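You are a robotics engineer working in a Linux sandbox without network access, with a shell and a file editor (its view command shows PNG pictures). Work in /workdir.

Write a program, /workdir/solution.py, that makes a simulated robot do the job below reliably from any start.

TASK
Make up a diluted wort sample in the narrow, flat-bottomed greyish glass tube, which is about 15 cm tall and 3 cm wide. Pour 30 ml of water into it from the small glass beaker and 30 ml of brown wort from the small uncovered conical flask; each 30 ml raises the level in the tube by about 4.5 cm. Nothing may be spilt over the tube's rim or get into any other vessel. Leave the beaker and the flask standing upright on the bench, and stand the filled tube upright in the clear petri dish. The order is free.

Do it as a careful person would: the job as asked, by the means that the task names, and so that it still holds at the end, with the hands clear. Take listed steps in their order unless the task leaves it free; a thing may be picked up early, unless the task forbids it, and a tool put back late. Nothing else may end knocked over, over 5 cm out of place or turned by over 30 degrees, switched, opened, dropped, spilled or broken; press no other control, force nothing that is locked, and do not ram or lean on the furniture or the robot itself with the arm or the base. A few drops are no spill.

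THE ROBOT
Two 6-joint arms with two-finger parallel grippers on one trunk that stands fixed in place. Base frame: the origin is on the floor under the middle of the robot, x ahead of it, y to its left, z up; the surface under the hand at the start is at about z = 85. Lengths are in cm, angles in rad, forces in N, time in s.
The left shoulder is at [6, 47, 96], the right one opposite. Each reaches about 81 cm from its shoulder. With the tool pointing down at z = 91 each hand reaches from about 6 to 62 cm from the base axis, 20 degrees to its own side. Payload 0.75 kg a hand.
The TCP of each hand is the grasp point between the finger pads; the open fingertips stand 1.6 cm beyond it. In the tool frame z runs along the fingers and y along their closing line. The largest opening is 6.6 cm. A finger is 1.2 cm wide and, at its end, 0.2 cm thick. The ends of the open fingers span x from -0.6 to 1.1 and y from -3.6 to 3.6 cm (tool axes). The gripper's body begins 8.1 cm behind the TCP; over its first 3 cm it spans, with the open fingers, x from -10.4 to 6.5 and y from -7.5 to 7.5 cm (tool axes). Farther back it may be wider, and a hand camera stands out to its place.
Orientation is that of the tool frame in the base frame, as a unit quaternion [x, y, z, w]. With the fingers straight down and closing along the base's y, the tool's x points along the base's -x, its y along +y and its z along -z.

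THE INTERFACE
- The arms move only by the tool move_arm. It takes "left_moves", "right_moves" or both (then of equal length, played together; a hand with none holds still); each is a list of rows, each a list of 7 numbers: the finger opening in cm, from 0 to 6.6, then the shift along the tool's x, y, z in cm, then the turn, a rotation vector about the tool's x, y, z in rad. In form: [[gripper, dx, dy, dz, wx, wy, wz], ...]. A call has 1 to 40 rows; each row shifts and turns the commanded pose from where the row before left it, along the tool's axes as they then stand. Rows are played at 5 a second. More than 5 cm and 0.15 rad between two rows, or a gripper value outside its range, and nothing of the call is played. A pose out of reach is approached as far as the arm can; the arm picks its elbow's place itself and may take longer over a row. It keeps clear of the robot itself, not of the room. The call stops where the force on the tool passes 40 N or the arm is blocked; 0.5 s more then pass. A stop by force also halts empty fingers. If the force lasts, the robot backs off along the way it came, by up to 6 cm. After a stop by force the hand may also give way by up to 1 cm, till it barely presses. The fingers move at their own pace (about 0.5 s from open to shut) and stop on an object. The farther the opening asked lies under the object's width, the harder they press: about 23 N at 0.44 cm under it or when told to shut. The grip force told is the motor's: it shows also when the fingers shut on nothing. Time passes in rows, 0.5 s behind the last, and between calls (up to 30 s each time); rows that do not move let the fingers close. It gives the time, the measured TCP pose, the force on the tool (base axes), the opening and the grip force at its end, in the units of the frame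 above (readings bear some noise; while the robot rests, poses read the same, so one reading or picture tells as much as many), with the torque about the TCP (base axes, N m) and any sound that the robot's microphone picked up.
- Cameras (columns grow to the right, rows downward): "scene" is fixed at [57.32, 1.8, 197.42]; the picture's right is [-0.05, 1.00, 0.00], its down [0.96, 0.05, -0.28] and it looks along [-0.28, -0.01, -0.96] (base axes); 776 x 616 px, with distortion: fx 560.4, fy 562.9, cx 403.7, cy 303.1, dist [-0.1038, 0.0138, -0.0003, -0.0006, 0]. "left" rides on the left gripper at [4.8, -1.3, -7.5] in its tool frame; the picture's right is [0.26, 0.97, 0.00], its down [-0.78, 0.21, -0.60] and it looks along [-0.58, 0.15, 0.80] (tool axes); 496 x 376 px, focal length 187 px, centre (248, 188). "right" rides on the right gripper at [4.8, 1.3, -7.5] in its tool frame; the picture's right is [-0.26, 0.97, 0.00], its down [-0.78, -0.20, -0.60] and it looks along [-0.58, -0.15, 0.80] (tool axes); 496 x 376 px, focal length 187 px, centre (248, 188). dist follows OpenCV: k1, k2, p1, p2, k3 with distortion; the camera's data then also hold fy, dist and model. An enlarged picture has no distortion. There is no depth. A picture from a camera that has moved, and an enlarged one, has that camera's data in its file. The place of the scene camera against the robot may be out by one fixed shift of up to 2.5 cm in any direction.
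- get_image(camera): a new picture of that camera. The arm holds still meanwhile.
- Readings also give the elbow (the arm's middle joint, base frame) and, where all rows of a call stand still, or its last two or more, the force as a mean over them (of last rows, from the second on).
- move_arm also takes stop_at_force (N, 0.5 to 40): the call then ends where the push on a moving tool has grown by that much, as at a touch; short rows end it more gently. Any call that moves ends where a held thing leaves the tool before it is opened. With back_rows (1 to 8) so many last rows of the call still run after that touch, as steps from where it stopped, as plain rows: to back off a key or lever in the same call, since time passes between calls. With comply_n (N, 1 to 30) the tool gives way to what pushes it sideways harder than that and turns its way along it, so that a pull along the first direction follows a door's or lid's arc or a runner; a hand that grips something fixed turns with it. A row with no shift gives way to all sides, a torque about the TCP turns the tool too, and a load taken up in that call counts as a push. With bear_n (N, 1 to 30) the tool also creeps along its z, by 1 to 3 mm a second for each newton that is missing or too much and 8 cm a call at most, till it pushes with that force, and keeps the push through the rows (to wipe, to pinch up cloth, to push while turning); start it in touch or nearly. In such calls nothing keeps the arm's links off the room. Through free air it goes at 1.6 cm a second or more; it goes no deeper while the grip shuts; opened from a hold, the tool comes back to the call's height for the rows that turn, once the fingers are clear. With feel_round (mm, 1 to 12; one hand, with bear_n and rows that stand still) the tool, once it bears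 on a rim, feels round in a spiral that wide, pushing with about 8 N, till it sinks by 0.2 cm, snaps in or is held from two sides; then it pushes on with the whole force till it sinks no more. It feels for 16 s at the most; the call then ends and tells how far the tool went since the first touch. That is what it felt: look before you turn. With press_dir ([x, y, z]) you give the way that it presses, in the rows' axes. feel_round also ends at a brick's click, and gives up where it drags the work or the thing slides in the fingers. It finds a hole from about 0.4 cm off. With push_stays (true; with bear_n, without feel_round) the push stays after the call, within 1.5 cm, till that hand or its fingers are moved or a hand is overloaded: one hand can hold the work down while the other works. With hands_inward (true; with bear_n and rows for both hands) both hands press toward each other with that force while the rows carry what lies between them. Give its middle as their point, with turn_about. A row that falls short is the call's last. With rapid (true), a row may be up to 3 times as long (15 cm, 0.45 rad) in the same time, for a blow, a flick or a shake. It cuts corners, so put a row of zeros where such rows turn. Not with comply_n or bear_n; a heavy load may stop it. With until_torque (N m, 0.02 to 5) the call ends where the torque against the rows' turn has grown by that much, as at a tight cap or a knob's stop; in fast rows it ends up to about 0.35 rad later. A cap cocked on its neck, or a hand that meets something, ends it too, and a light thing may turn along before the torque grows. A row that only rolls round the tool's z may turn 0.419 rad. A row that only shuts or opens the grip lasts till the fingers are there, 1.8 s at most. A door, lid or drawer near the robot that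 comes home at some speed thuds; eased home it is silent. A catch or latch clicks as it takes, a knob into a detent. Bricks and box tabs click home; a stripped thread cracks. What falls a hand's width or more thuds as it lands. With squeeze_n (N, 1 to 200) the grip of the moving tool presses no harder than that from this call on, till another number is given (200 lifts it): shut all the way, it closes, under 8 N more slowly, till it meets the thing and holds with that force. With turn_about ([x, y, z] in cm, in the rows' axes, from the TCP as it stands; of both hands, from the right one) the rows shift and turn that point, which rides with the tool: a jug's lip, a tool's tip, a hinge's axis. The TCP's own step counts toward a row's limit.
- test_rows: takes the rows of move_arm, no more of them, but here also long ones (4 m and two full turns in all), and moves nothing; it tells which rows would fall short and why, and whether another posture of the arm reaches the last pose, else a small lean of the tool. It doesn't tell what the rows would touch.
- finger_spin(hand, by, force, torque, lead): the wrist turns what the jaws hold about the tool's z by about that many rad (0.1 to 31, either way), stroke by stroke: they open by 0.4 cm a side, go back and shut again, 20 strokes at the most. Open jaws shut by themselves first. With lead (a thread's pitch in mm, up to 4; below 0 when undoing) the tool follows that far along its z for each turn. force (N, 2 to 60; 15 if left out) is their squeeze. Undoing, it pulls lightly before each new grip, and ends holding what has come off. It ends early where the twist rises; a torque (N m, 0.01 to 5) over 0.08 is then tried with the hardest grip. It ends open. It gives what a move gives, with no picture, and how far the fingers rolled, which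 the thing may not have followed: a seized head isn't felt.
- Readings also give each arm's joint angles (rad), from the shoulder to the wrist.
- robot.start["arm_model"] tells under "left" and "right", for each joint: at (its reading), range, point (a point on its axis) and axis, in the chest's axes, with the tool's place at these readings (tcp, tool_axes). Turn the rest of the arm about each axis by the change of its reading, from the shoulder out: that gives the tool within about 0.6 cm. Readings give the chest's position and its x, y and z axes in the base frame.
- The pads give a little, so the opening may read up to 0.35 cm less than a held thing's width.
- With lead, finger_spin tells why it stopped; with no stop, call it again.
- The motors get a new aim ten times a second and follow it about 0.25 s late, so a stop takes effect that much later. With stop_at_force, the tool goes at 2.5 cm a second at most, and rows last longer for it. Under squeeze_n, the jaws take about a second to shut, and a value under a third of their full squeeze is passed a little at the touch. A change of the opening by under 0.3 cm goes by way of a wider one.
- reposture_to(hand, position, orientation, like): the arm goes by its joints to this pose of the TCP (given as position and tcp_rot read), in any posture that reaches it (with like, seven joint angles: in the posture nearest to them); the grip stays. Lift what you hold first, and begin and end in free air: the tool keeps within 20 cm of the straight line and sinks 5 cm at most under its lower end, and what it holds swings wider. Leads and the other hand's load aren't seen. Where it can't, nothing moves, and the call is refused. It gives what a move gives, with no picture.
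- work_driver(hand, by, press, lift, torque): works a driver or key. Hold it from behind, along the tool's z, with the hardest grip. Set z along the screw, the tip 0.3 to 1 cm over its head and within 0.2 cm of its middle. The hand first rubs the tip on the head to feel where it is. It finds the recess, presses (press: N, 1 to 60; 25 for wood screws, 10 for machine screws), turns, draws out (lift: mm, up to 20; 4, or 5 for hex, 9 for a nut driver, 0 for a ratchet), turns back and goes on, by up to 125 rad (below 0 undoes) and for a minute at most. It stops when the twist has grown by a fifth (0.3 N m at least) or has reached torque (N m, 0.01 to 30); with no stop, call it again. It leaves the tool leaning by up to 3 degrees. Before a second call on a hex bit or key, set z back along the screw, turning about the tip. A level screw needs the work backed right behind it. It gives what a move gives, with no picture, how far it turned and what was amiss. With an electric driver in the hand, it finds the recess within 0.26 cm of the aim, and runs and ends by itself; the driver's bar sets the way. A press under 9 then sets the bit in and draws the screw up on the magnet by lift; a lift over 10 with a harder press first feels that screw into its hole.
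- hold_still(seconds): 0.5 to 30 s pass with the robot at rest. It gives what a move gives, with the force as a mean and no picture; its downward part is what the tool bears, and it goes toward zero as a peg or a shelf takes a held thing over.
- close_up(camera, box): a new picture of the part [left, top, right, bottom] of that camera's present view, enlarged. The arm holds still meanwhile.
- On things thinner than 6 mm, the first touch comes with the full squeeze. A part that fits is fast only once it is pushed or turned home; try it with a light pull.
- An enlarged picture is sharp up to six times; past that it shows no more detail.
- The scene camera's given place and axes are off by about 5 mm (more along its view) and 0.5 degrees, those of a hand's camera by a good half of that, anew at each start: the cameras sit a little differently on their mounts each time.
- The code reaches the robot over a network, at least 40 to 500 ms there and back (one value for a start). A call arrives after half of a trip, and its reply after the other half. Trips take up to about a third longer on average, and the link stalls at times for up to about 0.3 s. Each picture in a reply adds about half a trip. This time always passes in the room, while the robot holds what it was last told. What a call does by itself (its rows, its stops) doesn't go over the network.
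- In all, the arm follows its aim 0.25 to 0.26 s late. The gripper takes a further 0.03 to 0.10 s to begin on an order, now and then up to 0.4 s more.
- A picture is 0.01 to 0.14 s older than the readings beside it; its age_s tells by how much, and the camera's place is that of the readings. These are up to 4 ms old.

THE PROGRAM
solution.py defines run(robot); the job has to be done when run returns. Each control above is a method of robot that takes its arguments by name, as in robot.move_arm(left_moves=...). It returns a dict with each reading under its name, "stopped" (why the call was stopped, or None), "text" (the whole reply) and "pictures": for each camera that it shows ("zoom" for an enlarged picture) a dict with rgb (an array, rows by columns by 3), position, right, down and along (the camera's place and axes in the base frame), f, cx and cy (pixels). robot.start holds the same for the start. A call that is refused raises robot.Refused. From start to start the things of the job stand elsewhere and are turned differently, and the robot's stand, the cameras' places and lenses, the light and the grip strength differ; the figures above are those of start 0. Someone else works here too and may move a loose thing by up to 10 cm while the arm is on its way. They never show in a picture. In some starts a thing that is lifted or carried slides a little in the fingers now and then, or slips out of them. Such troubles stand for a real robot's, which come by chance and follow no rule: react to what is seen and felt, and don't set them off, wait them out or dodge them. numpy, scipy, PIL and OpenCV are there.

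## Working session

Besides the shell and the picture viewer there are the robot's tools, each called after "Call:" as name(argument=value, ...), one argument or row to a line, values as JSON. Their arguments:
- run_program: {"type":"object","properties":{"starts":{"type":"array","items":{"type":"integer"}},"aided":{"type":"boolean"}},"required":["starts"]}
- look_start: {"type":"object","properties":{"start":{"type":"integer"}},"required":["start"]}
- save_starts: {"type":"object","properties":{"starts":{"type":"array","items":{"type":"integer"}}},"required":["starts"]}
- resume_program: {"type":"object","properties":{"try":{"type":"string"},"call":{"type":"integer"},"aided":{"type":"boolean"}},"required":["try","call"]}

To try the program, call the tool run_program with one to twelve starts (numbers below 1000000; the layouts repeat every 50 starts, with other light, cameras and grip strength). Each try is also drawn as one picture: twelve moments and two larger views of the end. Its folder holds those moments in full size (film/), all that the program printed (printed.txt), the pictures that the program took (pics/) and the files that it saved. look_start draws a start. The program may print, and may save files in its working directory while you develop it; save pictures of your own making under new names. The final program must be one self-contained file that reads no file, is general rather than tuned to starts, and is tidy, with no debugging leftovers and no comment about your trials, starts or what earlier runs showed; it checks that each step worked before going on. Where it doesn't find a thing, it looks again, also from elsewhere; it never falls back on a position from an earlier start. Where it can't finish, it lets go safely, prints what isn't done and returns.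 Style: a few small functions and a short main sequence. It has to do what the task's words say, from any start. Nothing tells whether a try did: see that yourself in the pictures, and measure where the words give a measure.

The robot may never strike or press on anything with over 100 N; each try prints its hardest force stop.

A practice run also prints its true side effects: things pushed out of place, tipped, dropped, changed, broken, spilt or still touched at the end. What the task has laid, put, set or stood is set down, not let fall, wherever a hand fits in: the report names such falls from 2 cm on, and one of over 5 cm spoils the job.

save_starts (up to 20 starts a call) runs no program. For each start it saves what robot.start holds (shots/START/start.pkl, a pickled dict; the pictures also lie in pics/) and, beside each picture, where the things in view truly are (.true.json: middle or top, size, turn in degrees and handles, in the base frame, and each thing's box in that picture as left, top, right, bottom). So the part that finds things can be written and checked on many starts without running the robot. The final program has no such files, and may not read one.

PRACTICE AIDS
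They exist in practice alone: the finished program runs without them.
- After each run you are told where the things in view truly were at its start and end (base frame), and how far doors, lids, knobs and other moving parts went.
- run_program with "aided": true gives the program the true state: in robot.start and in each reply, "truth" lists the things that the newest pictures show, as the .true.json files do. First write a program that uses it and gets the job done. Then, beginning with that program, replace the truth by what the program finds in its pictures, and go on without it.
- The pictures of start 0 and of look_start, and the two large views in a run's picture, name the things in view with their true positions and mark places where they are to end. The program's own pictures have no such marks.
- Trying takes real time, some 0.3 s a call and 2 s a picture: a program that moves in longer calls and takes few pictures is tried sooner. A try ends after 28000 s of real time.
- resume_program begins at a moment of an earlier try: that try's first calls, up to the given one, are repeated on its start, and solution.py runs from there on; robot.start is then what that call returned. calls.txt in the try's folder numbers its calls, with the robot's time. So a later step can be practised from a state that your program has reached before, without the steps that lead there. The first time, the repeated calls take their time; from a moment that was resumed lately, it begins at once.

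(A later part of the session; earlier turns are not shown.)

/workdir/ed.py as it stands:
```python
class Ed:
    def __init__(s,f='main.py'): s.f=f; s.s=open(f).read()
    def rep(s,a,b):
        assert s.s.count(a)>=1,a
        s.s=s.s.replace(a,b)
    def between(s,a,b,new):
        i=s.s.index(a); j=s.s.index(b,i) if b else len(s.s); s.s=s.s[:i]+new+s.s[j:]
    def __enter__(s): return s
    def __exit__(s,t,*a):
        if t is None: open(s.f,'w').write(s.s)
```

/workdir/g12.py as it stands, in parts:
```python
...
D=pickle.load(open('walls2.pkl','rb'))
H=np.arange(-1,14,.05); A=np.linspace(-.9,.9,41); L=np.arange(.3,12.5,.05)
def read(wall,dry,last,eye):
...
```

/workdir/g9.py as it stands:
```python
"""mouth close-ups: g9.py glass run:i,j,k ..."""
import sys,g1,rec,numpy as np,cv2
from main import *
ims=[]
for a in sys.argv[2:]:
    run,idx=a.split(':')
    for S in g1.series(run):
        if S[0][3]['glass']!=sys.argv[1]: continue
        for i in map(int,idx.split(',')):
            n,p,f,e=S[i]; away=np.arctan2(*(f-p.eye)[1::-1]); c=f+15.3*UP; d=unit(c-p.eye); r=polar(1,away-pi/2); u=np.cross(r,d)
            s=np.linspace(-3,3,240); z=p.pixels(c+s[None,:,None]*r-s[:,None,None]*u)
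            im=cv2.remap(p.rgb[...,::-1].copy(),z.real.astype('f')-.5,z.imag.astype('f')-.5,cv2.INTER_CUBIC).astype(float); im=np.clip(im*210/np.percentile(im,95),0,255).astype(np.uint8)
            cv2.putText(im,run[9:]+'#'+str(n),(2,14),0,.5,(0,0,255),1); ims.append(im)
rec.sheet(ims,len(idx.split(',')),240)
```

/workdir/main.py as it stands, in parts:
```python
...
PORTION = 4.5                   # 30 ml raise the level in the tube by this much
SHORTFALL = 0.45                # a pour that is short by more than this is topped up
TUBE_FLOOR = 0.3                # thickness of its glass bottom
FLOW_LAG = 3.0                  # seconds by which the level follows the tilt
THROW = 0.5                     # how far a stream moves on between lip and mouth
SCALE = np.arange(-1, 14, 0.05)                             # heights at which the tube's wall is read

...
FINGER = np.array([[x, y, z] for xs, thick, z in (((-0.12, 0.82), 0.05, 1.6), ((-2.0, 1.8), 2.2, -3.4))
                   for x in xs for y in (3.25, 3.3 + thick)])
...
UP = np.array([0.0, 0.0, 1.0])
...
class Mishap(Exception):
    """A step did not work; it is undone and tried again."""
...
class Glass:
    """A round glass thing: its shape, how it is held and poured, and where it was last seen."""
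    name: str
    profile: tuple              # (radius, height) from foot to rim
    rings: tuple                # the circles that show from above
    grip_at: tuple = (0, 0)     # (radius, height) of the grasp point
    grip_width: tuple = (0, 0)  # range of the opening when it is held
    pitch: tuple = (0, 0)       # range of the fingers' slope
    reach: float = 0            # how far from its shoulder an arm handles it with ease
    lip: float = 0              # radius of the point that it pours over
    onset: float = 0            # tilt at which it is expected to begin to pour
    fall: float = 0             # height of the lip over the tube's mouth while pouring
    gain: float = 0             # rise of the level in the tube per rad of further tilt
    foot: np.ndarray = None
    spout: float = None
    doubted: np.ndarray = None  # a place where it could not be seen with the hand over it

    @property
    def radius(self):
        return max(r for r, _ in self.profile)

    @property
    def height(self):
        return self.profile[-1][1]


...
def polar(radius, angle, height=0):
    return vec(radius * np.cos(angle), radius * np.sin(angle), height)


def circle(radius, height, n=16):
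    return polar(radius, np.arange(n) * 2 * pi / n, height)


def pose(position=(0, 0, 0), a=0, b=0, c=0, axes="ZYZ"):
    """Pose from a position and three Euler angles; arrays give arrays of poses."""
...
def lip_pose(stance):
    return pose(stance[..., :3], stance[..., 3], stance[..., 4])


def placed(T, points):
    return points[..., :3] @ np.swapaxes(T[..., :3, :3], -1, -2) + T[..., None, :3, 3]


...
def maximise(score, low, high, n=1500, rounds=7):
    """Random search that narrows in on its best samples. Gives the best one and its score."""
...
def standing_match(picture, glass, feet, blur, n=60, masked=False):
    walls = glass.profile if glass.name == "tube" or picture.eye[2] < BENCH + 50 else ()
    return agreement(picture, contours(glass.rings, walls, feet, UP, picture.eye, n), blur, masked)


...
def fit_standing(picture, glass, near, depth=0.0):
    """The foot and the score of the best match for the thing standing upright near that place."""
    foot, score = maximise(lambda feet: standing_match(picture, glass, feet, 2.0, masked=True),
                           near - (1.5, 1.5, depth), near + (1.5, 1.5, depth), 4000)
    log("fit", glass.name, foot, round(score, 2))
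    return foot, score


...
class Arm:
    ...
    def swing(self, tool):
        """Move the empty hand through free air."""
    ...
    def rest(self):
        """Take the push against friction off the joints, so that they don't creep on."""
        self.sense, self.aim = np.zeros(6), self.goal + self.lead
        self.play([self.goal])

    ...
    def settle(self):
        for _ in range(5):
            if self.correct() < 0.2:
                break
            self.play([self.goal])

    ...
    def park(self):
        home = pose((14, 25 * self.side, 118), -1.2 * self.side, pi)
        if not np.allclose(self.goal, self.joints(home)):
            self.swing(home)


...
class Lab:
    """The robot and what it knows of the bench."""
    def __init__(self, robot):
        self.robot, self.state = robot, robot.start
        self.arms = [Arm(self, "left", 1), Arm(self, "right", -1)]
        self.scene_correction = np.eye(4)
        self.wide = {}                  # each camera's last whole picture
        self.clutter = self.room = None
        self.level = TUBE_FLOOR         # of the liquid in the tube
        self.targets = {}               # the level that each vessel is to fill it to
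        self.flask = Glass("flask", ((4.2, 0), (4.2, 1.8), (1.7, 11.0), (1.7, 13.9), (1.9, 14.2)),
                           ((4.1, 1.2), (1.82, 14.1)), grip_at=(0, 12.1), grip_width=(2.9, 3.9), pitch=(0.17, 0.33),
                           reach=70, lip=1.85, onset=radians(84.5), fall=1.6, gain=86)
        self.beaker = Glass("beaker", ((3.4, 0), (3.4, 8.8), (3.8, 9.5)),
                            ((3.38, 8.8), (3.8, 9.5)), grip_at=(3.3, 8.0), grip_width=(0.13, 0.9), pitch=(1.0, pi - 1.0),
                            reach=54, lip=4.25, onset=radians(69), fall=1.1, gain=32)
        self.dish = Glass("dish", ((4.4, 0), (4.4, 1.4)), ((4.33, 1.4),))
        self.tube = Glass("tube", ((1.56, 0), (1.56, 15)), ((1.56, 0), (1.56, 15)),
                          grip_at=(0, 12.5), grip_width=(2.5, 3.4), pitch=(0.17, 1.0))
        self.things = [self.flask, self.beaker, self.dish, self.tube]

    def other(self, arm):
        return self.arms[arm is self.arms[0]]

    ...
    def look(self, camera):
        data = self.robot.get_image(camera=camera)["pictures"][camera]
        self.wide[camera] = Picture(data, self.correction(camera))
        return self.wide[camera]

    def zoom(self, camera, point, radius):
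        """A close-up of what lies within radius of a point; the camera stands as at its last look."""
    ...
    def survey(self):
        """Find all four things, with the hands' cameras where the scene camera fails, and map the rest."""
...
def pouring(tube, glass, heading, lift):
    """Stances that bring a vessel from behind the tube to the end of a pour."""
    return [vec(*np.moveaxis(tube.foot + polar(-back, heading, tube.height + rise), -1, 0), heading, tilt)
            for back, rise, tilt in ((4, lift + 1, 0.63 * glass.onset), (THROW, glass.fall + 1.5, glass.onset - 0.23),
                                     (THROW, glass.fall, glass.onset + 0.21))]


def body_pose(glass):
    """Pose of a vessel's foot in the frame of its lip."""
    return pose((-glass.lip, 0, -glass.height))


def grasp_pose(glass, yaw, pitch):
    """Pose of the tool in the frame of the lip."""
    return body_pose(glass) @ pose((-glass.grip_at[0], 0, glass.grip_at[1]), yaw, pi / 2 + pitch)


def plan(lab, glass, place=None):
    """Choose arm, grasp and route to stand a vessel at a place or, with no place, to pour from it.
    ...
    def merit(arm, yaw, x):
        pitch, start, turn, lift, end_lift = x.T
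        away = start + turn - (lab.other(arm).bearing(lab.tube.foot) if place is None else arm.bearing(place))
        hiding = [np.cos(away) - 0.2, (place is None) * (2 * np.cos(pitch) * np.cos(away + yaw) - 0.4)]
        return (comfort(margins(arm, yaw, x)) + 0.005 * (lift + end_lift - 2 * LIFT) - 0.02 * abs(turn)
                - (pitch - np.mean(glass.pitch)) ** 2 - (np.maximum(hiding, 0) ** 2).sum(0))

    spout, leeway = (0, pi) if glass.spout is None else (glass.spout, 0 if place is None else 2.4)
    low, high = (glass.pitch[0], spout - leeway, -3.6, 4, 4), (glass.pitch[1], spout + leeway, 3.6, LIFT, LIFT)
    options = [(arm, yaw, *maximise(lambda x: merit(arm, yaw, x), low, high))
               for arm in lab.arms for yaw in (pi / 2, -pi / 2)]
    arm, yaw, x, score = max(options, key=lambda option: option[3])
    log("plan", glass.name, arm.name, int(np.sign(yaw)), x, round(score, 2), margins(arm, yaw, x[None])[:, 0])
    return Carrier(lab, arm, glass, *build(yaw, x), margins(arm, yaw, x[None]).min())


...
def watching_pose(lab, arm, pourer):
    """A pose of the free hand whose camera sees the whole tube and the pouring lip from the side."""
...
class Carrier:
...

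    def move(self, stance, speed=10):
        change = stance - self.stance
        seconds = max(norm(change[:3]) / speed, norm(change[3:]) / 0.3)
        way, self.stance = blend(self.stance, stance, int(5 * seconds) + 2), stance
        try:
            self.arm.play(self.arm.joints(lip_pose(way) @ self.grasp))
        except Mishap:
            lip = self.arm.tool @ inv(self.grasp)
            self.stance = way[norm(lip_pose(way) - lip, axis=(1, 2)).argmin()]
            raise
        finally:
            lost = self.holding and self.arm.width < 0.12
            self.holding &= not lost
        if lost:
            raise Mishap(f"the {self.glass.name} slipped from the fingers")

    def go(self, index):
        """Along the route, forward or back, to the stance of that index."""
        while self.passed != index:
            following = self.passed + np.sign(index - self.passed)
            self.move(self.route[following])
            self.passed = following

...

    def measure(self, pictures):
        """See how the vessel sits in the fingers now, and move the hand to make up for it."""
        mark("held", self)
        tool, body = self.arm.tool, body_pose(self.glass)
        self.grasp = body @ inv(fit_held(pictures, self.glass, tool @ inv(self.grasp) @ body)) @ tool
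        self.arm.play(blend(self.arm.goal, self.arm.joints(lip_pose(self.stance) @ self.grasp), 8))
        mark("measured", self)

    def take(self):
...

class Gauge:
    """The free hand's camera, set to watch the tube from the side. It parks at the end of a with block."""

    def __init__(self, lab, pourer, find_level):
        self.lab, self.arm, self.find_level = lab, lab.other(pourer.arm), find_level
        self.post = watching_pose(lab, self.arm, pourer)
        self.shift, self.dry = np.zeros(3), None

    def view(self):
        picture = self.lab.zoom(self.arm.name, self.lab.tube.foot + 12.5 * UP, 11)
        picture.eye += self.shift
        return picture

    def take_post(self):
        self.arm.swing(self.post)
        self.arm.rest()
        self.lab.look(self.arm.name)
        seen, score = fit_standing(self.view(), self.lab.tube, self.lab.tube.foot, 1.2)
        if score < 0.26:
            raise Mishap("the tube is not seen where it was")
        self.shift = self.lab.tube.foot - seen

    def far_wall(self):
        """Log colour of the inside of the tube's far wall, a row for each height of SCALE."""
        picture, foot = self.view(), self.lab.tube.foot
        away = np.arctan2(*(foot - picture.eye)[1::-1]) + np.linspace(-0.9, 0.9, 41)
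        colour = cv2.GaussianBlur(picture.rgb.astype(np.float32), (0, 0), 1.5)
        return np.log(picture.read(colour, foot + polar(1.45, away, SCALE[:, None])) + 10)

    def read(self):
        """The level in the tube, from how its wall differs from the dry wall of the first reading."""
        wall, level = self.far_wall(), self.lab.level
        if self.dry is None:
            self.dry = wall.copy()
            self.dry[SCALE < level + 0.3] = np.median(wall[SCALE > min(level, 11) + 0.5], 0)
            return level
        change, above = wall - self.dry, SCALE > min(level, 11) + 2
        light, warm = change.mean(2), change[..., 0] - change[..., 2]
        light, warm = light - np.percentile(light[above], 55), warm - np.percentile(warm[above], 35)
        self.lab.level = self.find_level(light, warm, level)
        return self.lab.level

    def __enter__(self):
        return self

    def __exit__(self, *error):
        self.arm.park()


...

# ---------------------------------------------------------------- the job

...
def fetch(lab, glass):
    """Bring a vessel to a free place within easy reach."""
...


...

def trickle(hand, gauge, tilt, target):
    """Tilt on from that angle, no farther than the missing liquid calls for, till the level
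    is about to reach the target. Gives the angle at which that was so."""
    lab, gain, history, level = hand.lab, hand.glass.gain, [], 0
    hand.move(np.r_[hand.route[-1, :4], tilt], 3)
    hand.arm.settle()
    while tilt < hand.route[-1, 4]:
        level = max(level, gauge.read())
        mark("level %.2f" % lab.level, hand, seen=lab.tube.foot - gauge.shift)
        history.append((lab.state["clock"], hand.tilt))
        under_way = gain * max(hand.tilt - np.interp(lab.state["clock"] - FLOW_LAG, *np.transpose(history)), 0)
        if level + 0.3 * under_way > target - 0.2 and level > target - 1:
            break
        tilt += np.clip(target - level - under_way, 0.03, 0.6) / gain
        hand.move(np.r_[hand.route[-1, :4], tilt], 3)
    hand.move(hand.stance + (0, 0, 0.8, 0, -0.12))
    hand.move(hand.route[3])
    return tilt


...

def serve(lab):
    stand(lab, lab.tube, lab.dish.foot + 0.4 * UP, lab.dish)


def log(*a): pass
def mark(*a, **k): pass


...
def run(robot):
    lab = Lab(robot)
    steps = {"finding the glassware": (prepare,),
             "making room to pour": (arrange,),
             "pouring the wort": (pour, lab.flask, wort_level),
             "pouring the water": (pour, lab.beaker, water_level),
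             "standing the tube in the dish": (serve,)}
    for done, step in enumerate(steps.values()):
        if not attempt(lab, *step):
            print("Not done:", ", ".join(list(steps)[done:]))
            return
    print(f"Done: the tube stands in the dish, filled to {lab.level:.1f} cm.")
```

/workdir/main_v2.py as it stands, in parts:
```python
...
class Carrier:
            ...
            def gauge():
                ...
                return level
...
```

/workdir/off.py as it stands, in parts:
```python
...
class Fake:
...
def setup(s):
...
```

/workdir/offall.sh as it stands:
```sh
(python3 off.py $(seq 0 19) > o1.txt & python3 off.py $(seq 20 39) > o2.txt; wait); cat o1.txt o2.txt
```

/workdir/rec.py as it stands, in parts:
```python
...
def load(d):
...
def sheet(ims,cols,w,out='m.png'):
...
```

View /workdir/m.png

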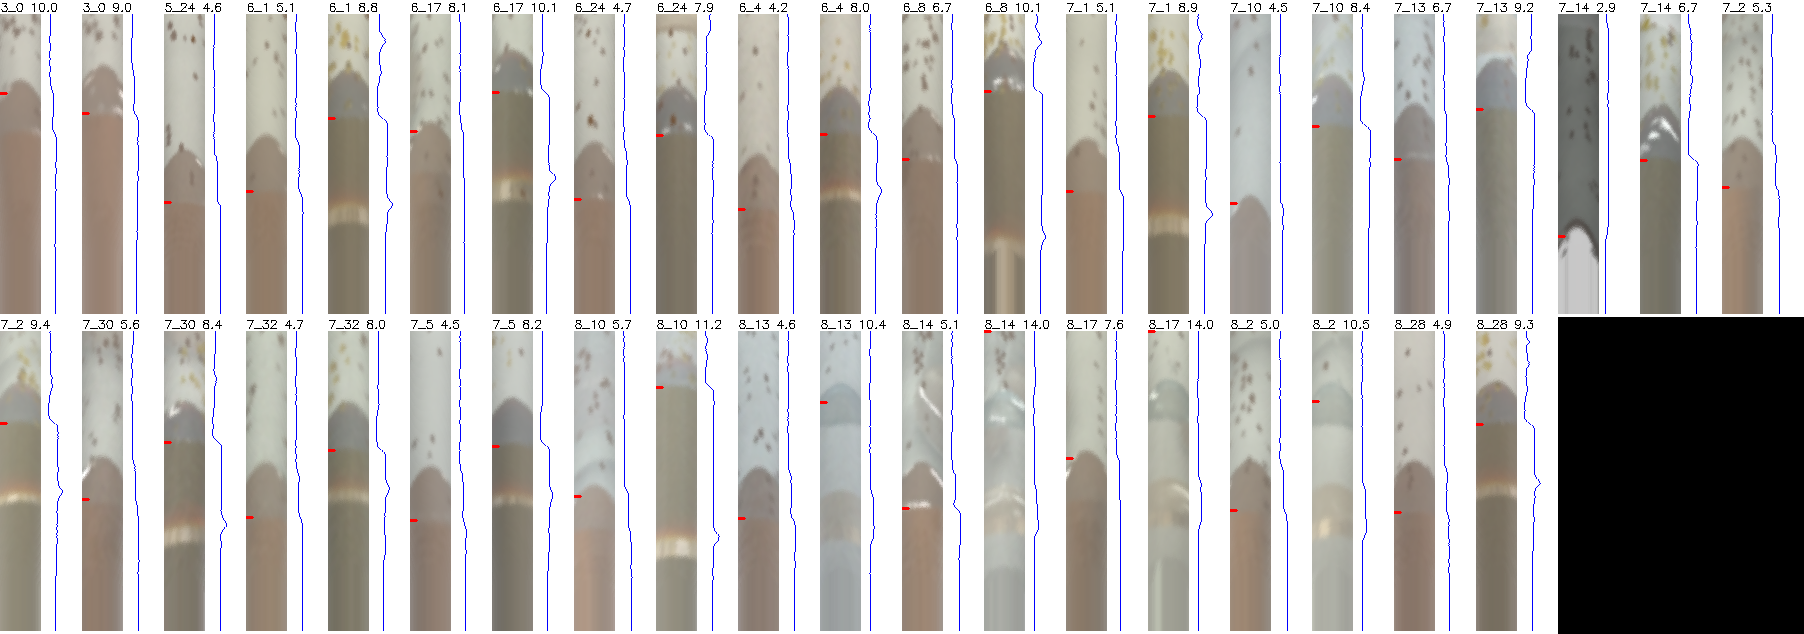

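```bash
cd /workdir && python3 g9.py flask 018_start28:-10,-9,-8,-7,-5,-3,-2 018_start13:-9,-8,-7,-6,-5,-3,-2 018_start17:-9,-8,-7,-6,-5,-3,-2 018_start2:-9,-8,-7,-6,-5,-3,-2
```

```text
(no output)
```

View /workdir/m.png

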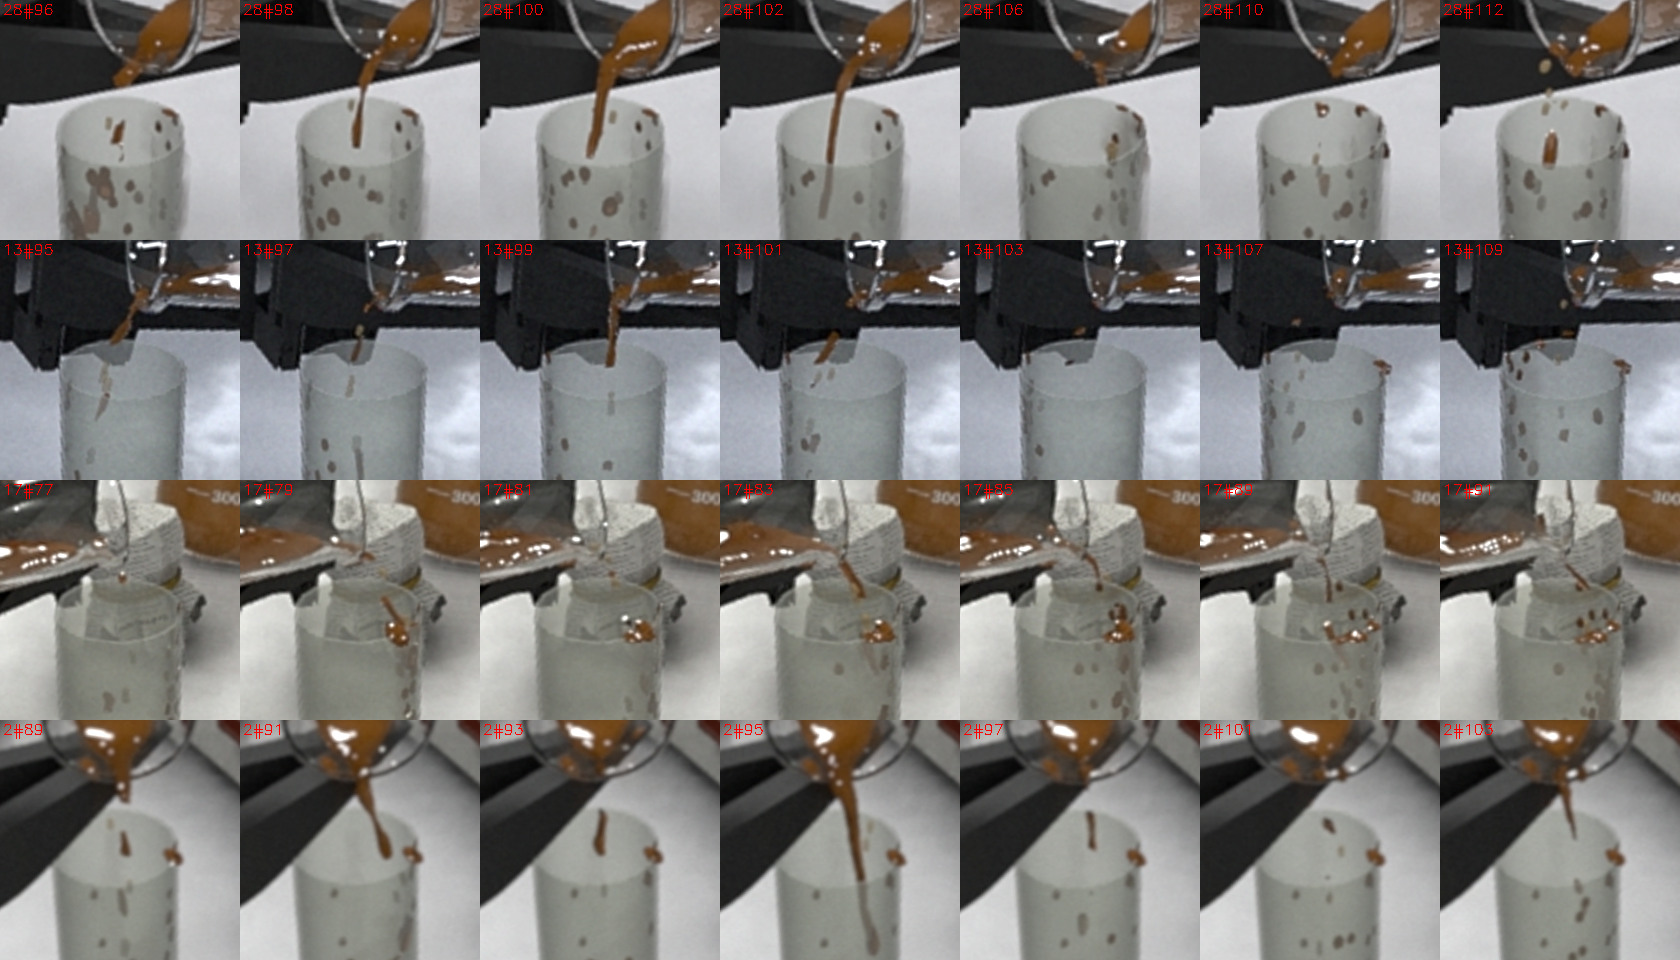

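```bash
cd /workdir && cat > cl.py <<'E'
import main as M,off,cam,numpy as np
from main import *
lab=Lab(off.Fake(cam.load(0)[0])); g=lab.flask
w=np.random.default_rng(0).dirichlet([.15]*8,20000); F=w@FINGER-(0,3.25-1.7,0); F=np.r_[F,F*(1,-1,1)]
def gap(P):
    r=np.hypot(P[:,0],P[:,1])-1.56; z=P[:,2]
    return np.where((r<0)&(z<0),np.maximum(r,z),np.hypot(np.maximum(r,0),np.maximum(z,0))).min()
for g in (lab.flask,lab.beaker):
  r,h=np.transpose(g.profile); B=np.concatenate([circle(np.interp(z,h,r),z,48) for z in np.arange(0,h[-1]+.01,.1)])
  for throw,fall in ((.5,1.6),(.5,1.1),(.35,1.0),(.35,.8),(.3,.6)):
    o=[]
    for tilt in g.onset+np.array([-.1,0,.08]):
        L=lip_pose(np.array([-throw,0,fall,0,tilt]))
        o.append([gap(placed(L@body_pose(g),B))]+[gap(placed(L@grasp_pose(g,pi/2,p),F)) for p in (.17,.33) if g is lab.flask])
    print(g.name,throw,fall,np.round(o,2).tolist())
E
python3 cl.py; cat > e1.py <<'E'
"""true error of the lip against the tube while pouring: along, across, up"""
import sys,glob,rec,numpy as np,main as M
for run in sorted(glob.glob('runs/'+sys.argv[1])):
    E=rec.load(run); o=[]
    for g,H,R in(('flask',14.2,1.85),('beaker',9.5,4.25)):
        X=[]
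        for e in [e for e in E if e['call']=='mark' and e['mark'].startswith('level') and e['glass']==g][3:20]:
            B=e['believed']; t=e['truth'][g]; hd=np.arctan2(B[1,2],B[0,2]); a=np.radians(t['tilt'])
            lip=np.array(t['centre'])+M.placed(M.pose((0,0,0),hd,a),np.array([[R-(.24 if g=='beaker' else 0),0,H/2]]))[0]-np.r_[e['truth']['tube']['centre'][:2],100]
            X.append(M.placed(M.pose(a=-hd),lip[None])[0])
        if X: o.append(f'{g} {np.mean(X,0)}')
    print(run[5:],*o)
E
python3 e1.py '01[78]*'
```

```text
flask 0.5 1.6 [[1.51, 0.17, 0.07], [1.55, 0.23, 0.05], [1.55, 0.29, 0.06]]
flask 0.5 1.1 [[1.02, -0.16, -0.28], [1.05, -0.06, -0.25], [1.05, 0.01, -0.21]]
flask 0.35 1.0 [[0.9, -0.26, -0.37], [0.95, -0.18, -0.34], [0.95, -0.11, -0.29]]
flask 0.35 0.8 [[0.7, -0.3, -0.47], [0.75, -0.2, -0.42], [0.75, -0.13, -0.35]]
flask 0.3 0.6 [[0.5, -0.34, -0.55], [0.55, -0.25, -0.47], [0.55, -0.18, -0.4]]
beaker 0.5 1.6 [[1.8], [1.96], [2.03]]
beaker 0.5 1.1 [[1.36], [1.5], [1.53]]
beaker 0.35 1.0 [[1.2], [1.35], [1.43]]
beaker 0.35 0.8 [[1.02], [1.16], [1.23]]
beaker 0.3 0.6 [[0.82], [0.96], [1.03]]
017_start1 flask [-0.51  0.05  1.61] beaker [-0.66 -0.07  1.33]
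017_start10 flask [-0.32 -0.09  1.8 ] beaker [-0.63  0.02  1.39]
017_start13 flask [-0.59  0.11  1.64] beaker [-0.62  0.1   1.28]
017_start14 flask [-0.51 -0.06  1.89] beaker [-0.33 -0.16  2.05]
017_start2 flask [-0.38  0.07  1.71] beaker [-0.62 -0.08  1.34]
017_start30 flask [-0.46  0.11  1.73] beaker [-0.62  0.2   1.4 ]
017_start32 flask [-0.49 -0.02  1.53] beaker [-0.77 -0.03  1.42]
017_start5 flask [-0.16 -0.09  1.9 ] beaker [-0.28 -0.32  1.48]
018_start10 flask [-0.58 -0.08  1.49] beaker [-0.31 -0.12  2.01]
018_start13 flask [-0.35  0.09  1.77] beaker [-0.48  0.18  1.36]
018_start14 flask [-0.62 -0.02  1.7 ] beaker [-1.04 -0.08  1.07]
018_start17 flask [-0.27  0.03  1.62] beaker [-0.58 -0.18  1.18]
018_start2 flask [-0.45  0.02  1.7 ] beaker [-0.62 -0.22  1.57]
018_start28 flask [-0.26  0.12  1.73] beaker [-0.67  0.13  1.37]
```

```bash
cd /workdir && cat > cl2.py <<'E'
exec(open('cl.py').read().split('for g in')[0])
for yaw in (1.57,1.3,1.1,.9,.7,.4):
  o=[]
  for throw,fall in ((.5,1.6),(.45,1.2),(.4,.9),(.35,.7)):
    o.append([min(gap(placed(lip_pose(np.array([-throw,0,fall,0,t]))@grasp_pose(g,yaw,p),F)) for t in g.onset+np.array([-.1,0,.08])) for p in (.17,.33)])
  print(yaw,np.round(o,2).tolist())
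E
python3 cl2.py; python3 g9.py beaker 018_start28:-11,-9,-8,-7,-5,-3,-2 018_start13:-10,-8,-7,-6,-5,-3,-2 018_start17:-9,-8,-7,-6,-5,-3,-2
```

```text
1.57 [[0.17, 0.06], [-0.11, -0.22], [-0.25, -0.42], [-0.3, -0.52]]
1.3 [[0.77, 0.69], [0.39, 0.29], [0.16, 0.03], [0.11, -0.01]]
1.1 [[1.01, 0.99], [0.67, 0.63], [0.46, 0.41], [0.36, 0.31]]
0.9 [[1.15, 1.22], [0.86, 0.91], [0.69, 0.73], [0.59, 0.62]]
0.7 [[1.25, 1.42], [1.02, 1.17], [0.89, 1.01], [0.8, 0.9]]
0.4 [[1.54, 1.74], [1.3, 1.53], [1.17, 1.37], [1.1, 1.25]]
```

View /workdir/m.png

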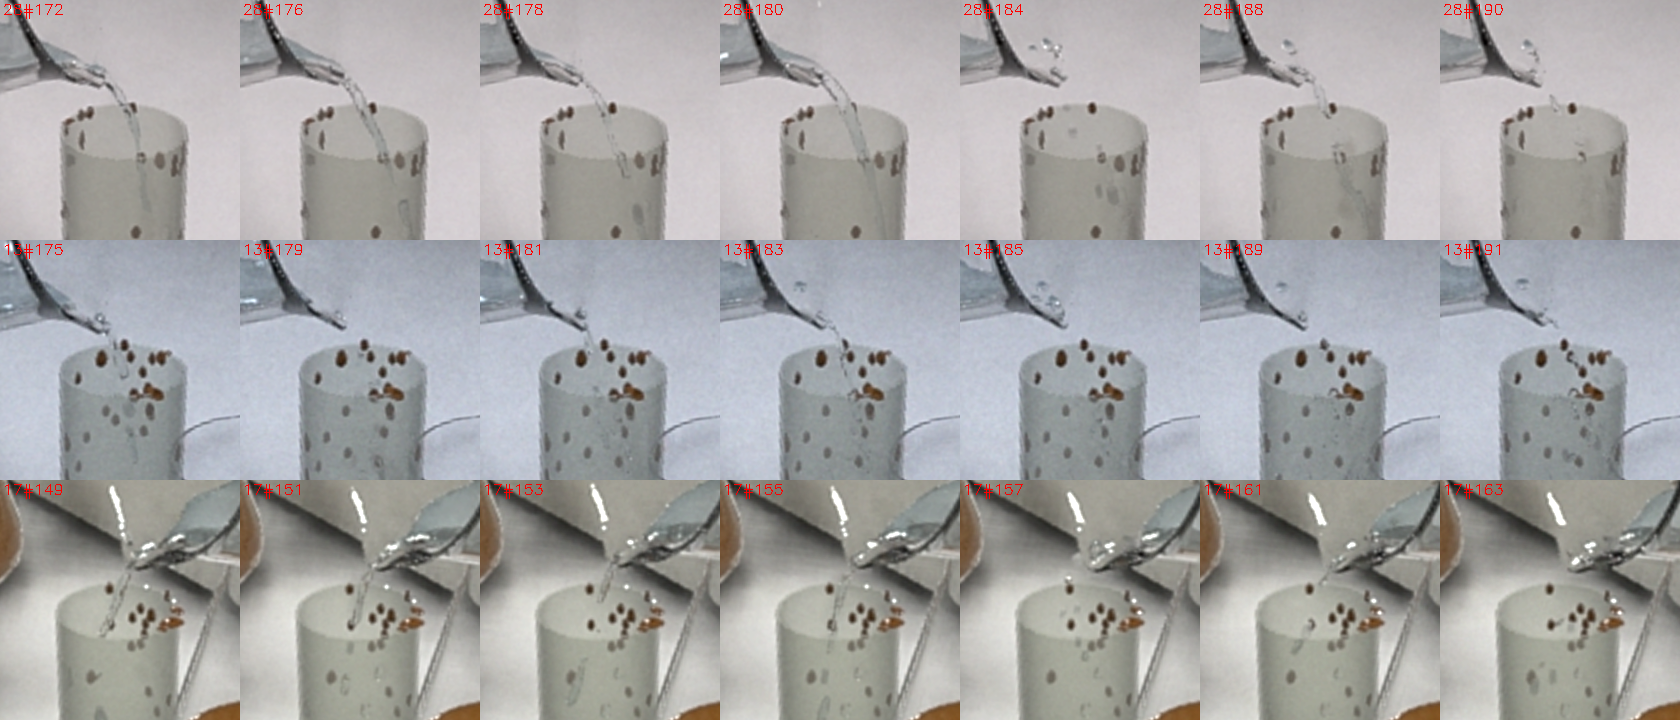

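```bash
cd /workdir && cp main.py main_v5.py && python3 - <<'E'
from ed import Ed
with Ed() as e:
    e.rep("""    pitch: tuple = (0, 0)       # range of the fingers' slope
""","""    pitch: tuple = (0, 0)       # range of the fingers' slope
    yaw: float = pi / 2         # angle between the fingers and the way that it pours
""")
    e.rep("""    fall: float = 0             # height of the lip over the tube's mouth while pouring
""","")
    e.rep("reach=70, lip=1.85, onset=radians(84.5), fall=1.6, gain=86)","yaw=1.0, reach=70, lip=1.85, onset=radians(84.5), gain=86)")
    e.rep("fall=1.1, gain=32)","gain=30)")
    e.rep("glass.fall","FALL")
    e.rep("THROW = 0.5                     # how far a stream moves on between lip and mouth\n",
          "FALL = 0.85                     # height of a pouring lip over the tube's mouth\nTHROW = 0.45                    # how far a stream moves on between lip and mouth\n")
    e.rep("SHORTFALL = 0.45","SHORTFALL = 0.35")
    e.rep("for yaw in (pi / 2, -pi / 2)]","for yaw in (glass.yaw, -glass.yaw)]")
    e.rep("(2 * np.cos(pitch) * np.cos(away + yaw) - 0.4)","(-2 * np.cos(pitch) * np.sin(yaw) * np.sin(away) - 0.4)")
    e.rep("""    foot, score = maximise(lambda feet: standing_match(picture, glass, feet, 2.0, masked=True),
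                           near - (1.5, 1.5, depth), near + (1.5, 1.5, depth), 4000)
""","""    reach = (1.5 + depth, 1.5 + depth, depth)
    foot, score = maximise(lambda feet: standing_match(picture, glass, feet, 2.0, masked=True),
                           near - reach, near + reach, 4000)
""")
    e.rep("""    def move(self, stance, speed=10):
        change = stance - self.stance
        seconds = max(norm(change[:3]) / speed, norm(change[3:]) / 0.3)""","""    def move(self, stance, speed=10, rate=0.3):
        change = stance - self.stance
        seconds = max(norm(change[:3]) / speed, norm(change[3:]) / rate)""")
    e.rep("""    def measure(self, pictures):""","""    def tip(self, tilt, rate=0.3):
        \"\"\"Tilt the vessel about its lip over the tube.\"\"\"
        self.move(np.r_[self.route[-1, :4], tilt], 3, rate)

    def tip_back(self):
        self.move(self.stance + (0, 0, 0.5, 0, -0.12))
        self.move(self.route[3])

    def measure(self, pictures):""")
    e.between("class Gauge:","# ---------------------------------------------------------------- the job",'''class Gauge:
    """The free hand's camera, set to watch the tube from the side. It parks at the end of a with block."""

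    def __init__(self, lab, pourer, find_level):
        self.lab, self.arm, self.find_level = lab, lab.other(pourer.arm), find_level
        self.post = watching_pose(lab, self.arm, pourer)
        self.shift, self.dry, self.zero = np.zeros(3), None, 0

    def view(self, point):
        picture = self.lab.zoom(self.arm.name, point, 10)
        picture.eye += self.shift
        return picture

    def take_post(self):
        tube = self.lab.tube
        self.arm.swing(self.post)
        self.arm.rest()
        self.lab.look(self.arm.name)
        seen, score = fit_standing(self.view(tube.foot + 8 * UP), tube, tube.foot, 0.8)
        if score < 0.26:
            raise Mishap("the tube is not seen where it was")
        self.shift = tube.foot - seen

    def walls(self):
        """Log colour of the tube's far and near wall, a row for each height of SCALE."""
        foot = self.lab.tube.foot
        picture = self.view(foot + 8 * UP)
        away = np.arctan2(*(foot - picture.eye)[1::-1]) + np.linspace(-0.9, 0.9, 41)
        colour = np.log(cv2.GaussianBlur(picture.rgb.astype(np.float32), (0, 0), 1.5) + 10)
        return [picture.read(colour, foot + polar(radius, away, SCALE[:, None])) for radius in (1.45, -1.45)]

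    def tare(self):
        """Note how the dry wall looks, and how the known level reads from here."""
        (far, near), top = self.walls(), min(self.lab.level, 11) + 1.3
        self.dry = np.where(SCALE[:, None, None] > top, far, np.median(far[abs(SCALE - top - 0.6) < 0.6], 0))
        self.zero = np.clip(self.find_level(far - self.dry, near, self.lab.level) - self.lab.level, -1, 1)

    def read(self):
        far, near = self.walls()
        level = self.find_level(far - self.dry, near, self.lab.level) - self.zero
        mark("level %.2f" % (level + self.zero), self.hand, seen=self.lab.tube.foot - self.shift)
        return level

    def read_at_rest(self):
        """Stirred up, the liquid is too pale to show its level."""
        for _ in range(6):
            self.lab.state = self.lab.robot.hold_still(seconds=3)
            level = self.read()
            if level > self.lab.level - 1:
                return level
        raise Mishap("the level in the tube cannot be read")

    def __enter__(self):
        return self

    def __exit__(self, *error):
        self.arm.park()


def wort_level(change, near, last):
    """On the far wall, the top of what has turned brown, dark or glinting; drops cover too little to count."""
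    light, warm, above = change.mean(2), change[..., 0] - change[..., 2], SCALE > min(last + 5, 12.5)
    light, warm = light - np.percentile(light[above], 55), warm - np.percentile(warm[above], 35)
    wet = ((warm > 0.04) | (light > 0.1) | (light < -0.2)).astype(np.uint8)
    cover = cv2.morphologyEx(wet, cv2.MORPH_CLOSE, np.ones((5, 1))).mean(1)
    return max(SCALE[np.cumsum(cover - 0.75).argmax()] + 0.1, TUBE_FLOOR)


def mixture_level(change, near, last):
    """On the near wall, the top of the yellow column of diluted wort; without one, the level of plain wort."""
    yellow = np.minimum.accumulate(np.median(near[SCALE > 1, :, 1] - near[SCALE > 1, :, 2], 1))
    step = np.convolve(yellow, np.repeat([-1, 1], 12) / 12, "valid")
    return SCALE[SCALE > 1][step.argmax() + 13] if step.max() > 0.08 else wort_level(change, near, last)


''')
    e.between("def trickle(","def serve(",'''def trickle(hand, gauge, target):
    """Tilt on while watching the level, no farther than the missing liquid calls for."""
    lab, gain, history = hand.lab, hand.glass.gain, []
    level = lab.level
    while hand.stance[4] < hand.route[-1, 4]:
        level = max(level, gauge.read())
        history.append((lab.state["clock"], level, gain * hand.tilt))
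        times, *courses = np.transpose(history)
        risen, under_way = (max(x[-1] - np.interp(times[-1] - FLOW_LAG, times, x), 0) for x in courses)
        if level + 0.5 * risen + 0.2 * under_way > target - 0.2:
            break
        hand.tip(hand.stance[4] + np.clip(target - level - under_way, 0.05, 0.6) / gain)


def dose(hand, gauge, target):
    """Tilt on by what brings most of the missing liquid, and let it run out."""
    hand.tip(min(hand.stance[4] + (0.6 * (target - gauge.lab.level) + 0.8) / hand.glass.gain, hand.route[-1, 4]), 0.012)
    hand.lab.state = hand.lab.robot.hold_still(seconds=FLOW_LAG - 1)


def pour(lab, glass, let_flow, find_level):
    """Pour from a vessel, in as many goes as it takes to raise the level in the tube by one portion."""
    target = lab.targets.setdefault(glass, lab.level + PORTION)
    if lab.level > target - SHORTFALL:
        return
    if plan(lab, glass).margin < (0.15 if glass.spout is None else 0.5):
        fetch(lab, glass)
    with plan(lab, glass) as hand, Gauge(lab, hand, find_level) as gauge:
        gauge.hand = hand
        hand.take()
        hand.go(2)
        gauge.take_post()
        hand.go(3)
        hand.arm.settle()
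        hand.arm.rest()
        middle = hand.stance[:3] - polar(4, hand.stance[3])
        hand.measure([gauge.view(middle), lab.zoom("scene", middle, 10)])
        gauge.tare()
        mark("level %.2f" % (lab.level + gauge.zero), hand, seen=lab.tube.foot - gauge.shift)
        tilt = glass.onset - 0.1
        for _ in range(8):
            hand.tip(tilt)
            hand.arm.settle()
            let_flow(hand, gauge, target)
            tilt = hand.stance[4] - 0.4 / glass.gain
            hand.tip_back()
            lab.level = gauge.read_at_rest()
            mark("final level %.2f" % (lab.level + gauge.zero), hand, seen=lab.tube.foot - gauge.shift)
            if lab.level > target - SHORTFALL:
                break
        else:
            raise Mishap(f"too little has come from the {glass.name}")
    lab.survey()


''')
    e.rep("(pour, lab.flask, wort_level)","(pour, lab.flask, trickle, wort_level)")
    e.rep("(pour, lab.beaker, water_level)","(pour, lab.beaker, dose, mixture_level)")
E
cat > g14.py <<'E'
import numpy as np,main as M
from g12 import D,H,A
def near(a,eye):
    t=2.9*np.cos(A)/(np.hypot(*eye[:2])+1.2); rows=((H[:,None]-t*eye[2])/(1-t)-H[0])/.05
    return a[np.clip(rows,0,None).astype(int),np.arange(41)]
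for k,W in D.items():
    if k<'017' or k[:11] in('017_start10','017_start14'): continue
    l0=.3 if k[-1]=='f' else float(W[0]['mark'].split()[-1]); far=W[0]['wall']; top=l0+1.3
    dry=np.where(H[:,None,None]>top,far,np.median(far[abs(H-top-.6)<.6],0)); f=M.wort_level if k[-1]=='f' else M.mixture_level
    o=['%.1f'%f(w['wall']-dry,near(w['wall'],w['eye']),l0)+'F'*('final' in w['mark']) for w in W]
    print(k.replace('start',''),l0,':',*[a for a,b in zip(o,['']+o) if a!=b])
E
python3 g14.py
```

```text
017_1f 0.3 : 0.3 1.1 1.9 2.0 1.9 2.2 2.6 3.2 3.9 4.1F 4.0 3.7 4.0 4.4 5.3F
017_1b 5.25 : 5.3 0.3 5.4 3.1 9.1F 0.3 9.9F
017_13f 0.3 : 0.3 0.9 1.0 1.4 2.3 2.4 2.5 3.0 3.5 3.6 3.9 3.7 3.9 4.1 2.1 5.4 6.7F
017_13b 6.7 : 6.8 0.3 12.4F
017_2f 0.3 : 0.3 1.0 1.8 2.2 2.4 2.3 2.5 3.1 3.7 4.0 4.3F 4.3 4.2 4.1 4.2 4.5 5.7F
017_2b 5.65 : 5.5 4.9 0.3 6.1 0.3 9.5F 9.5 0.3 10.1F
017_30f 0.3 : 0.3 0.9 2.3 2.0 2.3 2.6 3.2 4.2 4.3F 4.4 4.3 4.5 5.2F
017_30b 5.2 : 5.6 5.5 5.6 4.9 5.4 0.3 6.1 6.2 0.3 8.3F 0.3 9.9F
017_32f 0.3 : 0.3 1.4 2.2 2.8 2.9 3.0 3.4 4.2 4.4F
017_32b 4.4 : 4.8 4.9 5.1 0.3 6.1 0.3 8.1F 0.3 9.0F
017_5f 0.3 : 0.3 0.7 1.4 1.9 2.3 2.5 2.6 2.7 2.9 3.3 3.8 4.2 4.6F
017_5b 4.6 : 4.6 4.7 4.6 4.7 4.2 4.5 0.3 5.2 5.5 6.0 0.3 8.4F 0.3 9.3F
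018_10f 0.3 : 0.3 0.8 1.0 1.1 1.7 2.7 3.4 4.1 4.7 5.1F
018_10b 5.05 : 4.3 0.3 10.7 9.8F 11.3 11.4F 11.5 11.5F 11.5 11.5F
018_13f 0.3 : 0.3 1.5 2.1 2.4 3.1 3.7 3.9 4.0 4.5 4.9F
018_13b 4.9 : 4.8 0.3 0.3F
018_14f 0.3 : 0.3 0.7 1.5 2.1 3.0 3.5 4.1 4.6 5.1F
018_14b 5.05 : 5.2 4.7 0.3 0.3F
018_17f 0.3 : 0.3 0.4 0.9 1.2 2.0 2.5 3.1 3.6 4.1 4.7 5.3F
018_17b 5.3 : 5.7 0.3 0.3F
018_2f 0.3 : 0.3 0.4 0.3 1.8 2.5 2.9 3.7 4.0 4.3 4.7 5.0F
018_2b 5.0 : 5.1 0.3 0.3F
018_28f 0.3 : 0.3 1.1 1.9 2.4 3.2 3.6 3.7 3.8 4.0 4.5 5.2F
018_28b 5.15 : 5.1 4.6 0.3 6.5 0.3 9.5F
```

```bash
cd /workdir && bash offall.sh | sed 's/|\([a-z][lr]\)[+-]1 \[[^|]*\] -[0-9.]*/|\1*/g; s/S\([btf]\) \[[^|]*|//g' | grep -e = -e FAIL
```

```text
0 tl|fl|w0.2|bl* g1=0.7|w0.3|tr
1 tr|fl|w0.9|br* g0=0.2|br|br|w-1.0|tr
2 bl|fl* g0=0.2|w-2.0|bl|w1.5|tl
5 br|tl* g1=-0.0|fl* g1=0.2|w1.0|br|w-1.1|tl* g1=0.7 g2=0.5
7 tl|fl* g2=0.7 g3=0.7|w1.0|br|w-1.0|tr
8 tl|fl|w0.5|br* g0=0.4|br|br|w-1.1|tr
9 tr|fl* g1=0.5 g2=0.7|w0.7|br*|w-0.5|tr
10 bl|tl|fl|w-1.5|bl|w1.6|tl* g1=0.4 g2=0.3
13 tr|fl* g1=0.6|w0.9|br* g0=0.7|w-1.5|tr
14 bl* e0=0.5 e1=0.5|tl|fl|w-1.9|bl|w0.6|tr
17 tl|fl* g0=0.2 g1=0.7|w0.5|bl|w1.1|tl
23 tl|fl|w-0.1|bl|w1.3|tl* g1=0.4 g2=0.6
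24 tl* g0=0.6|fl|w0.8|br|w-1.0|tr
26 tr|fl|w1.0|br* g1=0.6|w-0.9|tr
30 fl|w-1.3|bl* g0=-0.1|bl|bl|w1.1|tr
32 tl|fl|w0.7|br* g0=0.5 e1=0.4 e2=0.5|br|br|w-1.1|tl
33 tr|fl|w1.0|br* g0=0.6|w-0.6|tr
34 tl|fl|w-1.4|bl|w0.3 A=0.7|tl* g0=0.7 g1=0.6 g2=0.6
36 br|tl|fl|w0.9|br|w-1.1|tl* g1=0.6 g2=0.6
```

```bash
cd /workdir && python3 - <<'E'
from ed import Ed
with Ed() as e:
    e.between("    yellow = np.minimum.accumulate","# ---------------------------------------------------------------- the job",'''    level = wort_level(change, near, last)
    step = np.convolve(np.median(near[..., 1] - near[..., 2], 1), np.repeat([-1, 1], 12) / 12, "same")
    step *= (SCALE > last - 1) & (SCALE < 13)
    return SCALE[step.argmax()] + 0.05 if level > last / 2 and step.max() > 0.075 else level


''')
E
python3 g14.py | grep b; cat > c2.py <<'E'
import sys,off,rec,numpy as np,cv2
ims=[]
for s in map(int,sys.argv[1:]):
    lab=off.setup(s); im=lab.wide['scene'].rgb[...,::-1].copy(); m=(lab.clutter<1).astype(np.uint8)
    cv2.drawContours(im,cv2.findContours(m,cv2.RETR_LIST,cv2.CHAIN_APPROX_NONE)[0],-1,(0,0,255),1); ims.append(im[250:600])
rec.sheet(ims,2,776)
E
python3 c2.py 5 17
```

```text
017_1b 5.25 : 5.3 0.3 5.4 3.1 9.0F 0.3 9.8F
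017_13b 6.7 : 6.8 0.3 9.3F
017_2b 5.65 : 5.5 4.9 0.3 6.1 0.3 9.5F 9.5 0.3 10.1F
017_30b 5.2 : 5.6 5.5 5.6 4.9 5.4 0.3 6.1 6.2 0.3 8.6F 0.3 9.8F
017_32b 4.4 : 4.8 4.9 5.1 0.3 6.1 0.3 8.1F 0.3 9.0F
017_5b 4.6 : 4.6 4.7 4.6 4.7 4.2 4.5 0.3 5.2 5.5 6.0 0.3 8.4F 0.3 9.3F
018_10b 5.05 : 4.3 0.3 10.7 11.3F 11.3 11.4F 11.5 11.5F 11.5 11.5F
018_13b 4.9 : 4.8 0.3 0.3F
018_14b 5.05 : 5.2 4.7 0.3 0.3F
018_17b 5.3 : 5.7 0.3 0.3F
018_2b 5.0 : 5.1 0.3 0.3F
018_28b 5.15 : 5.1 4.6 0.3 6.5 0.3 9.4F
```

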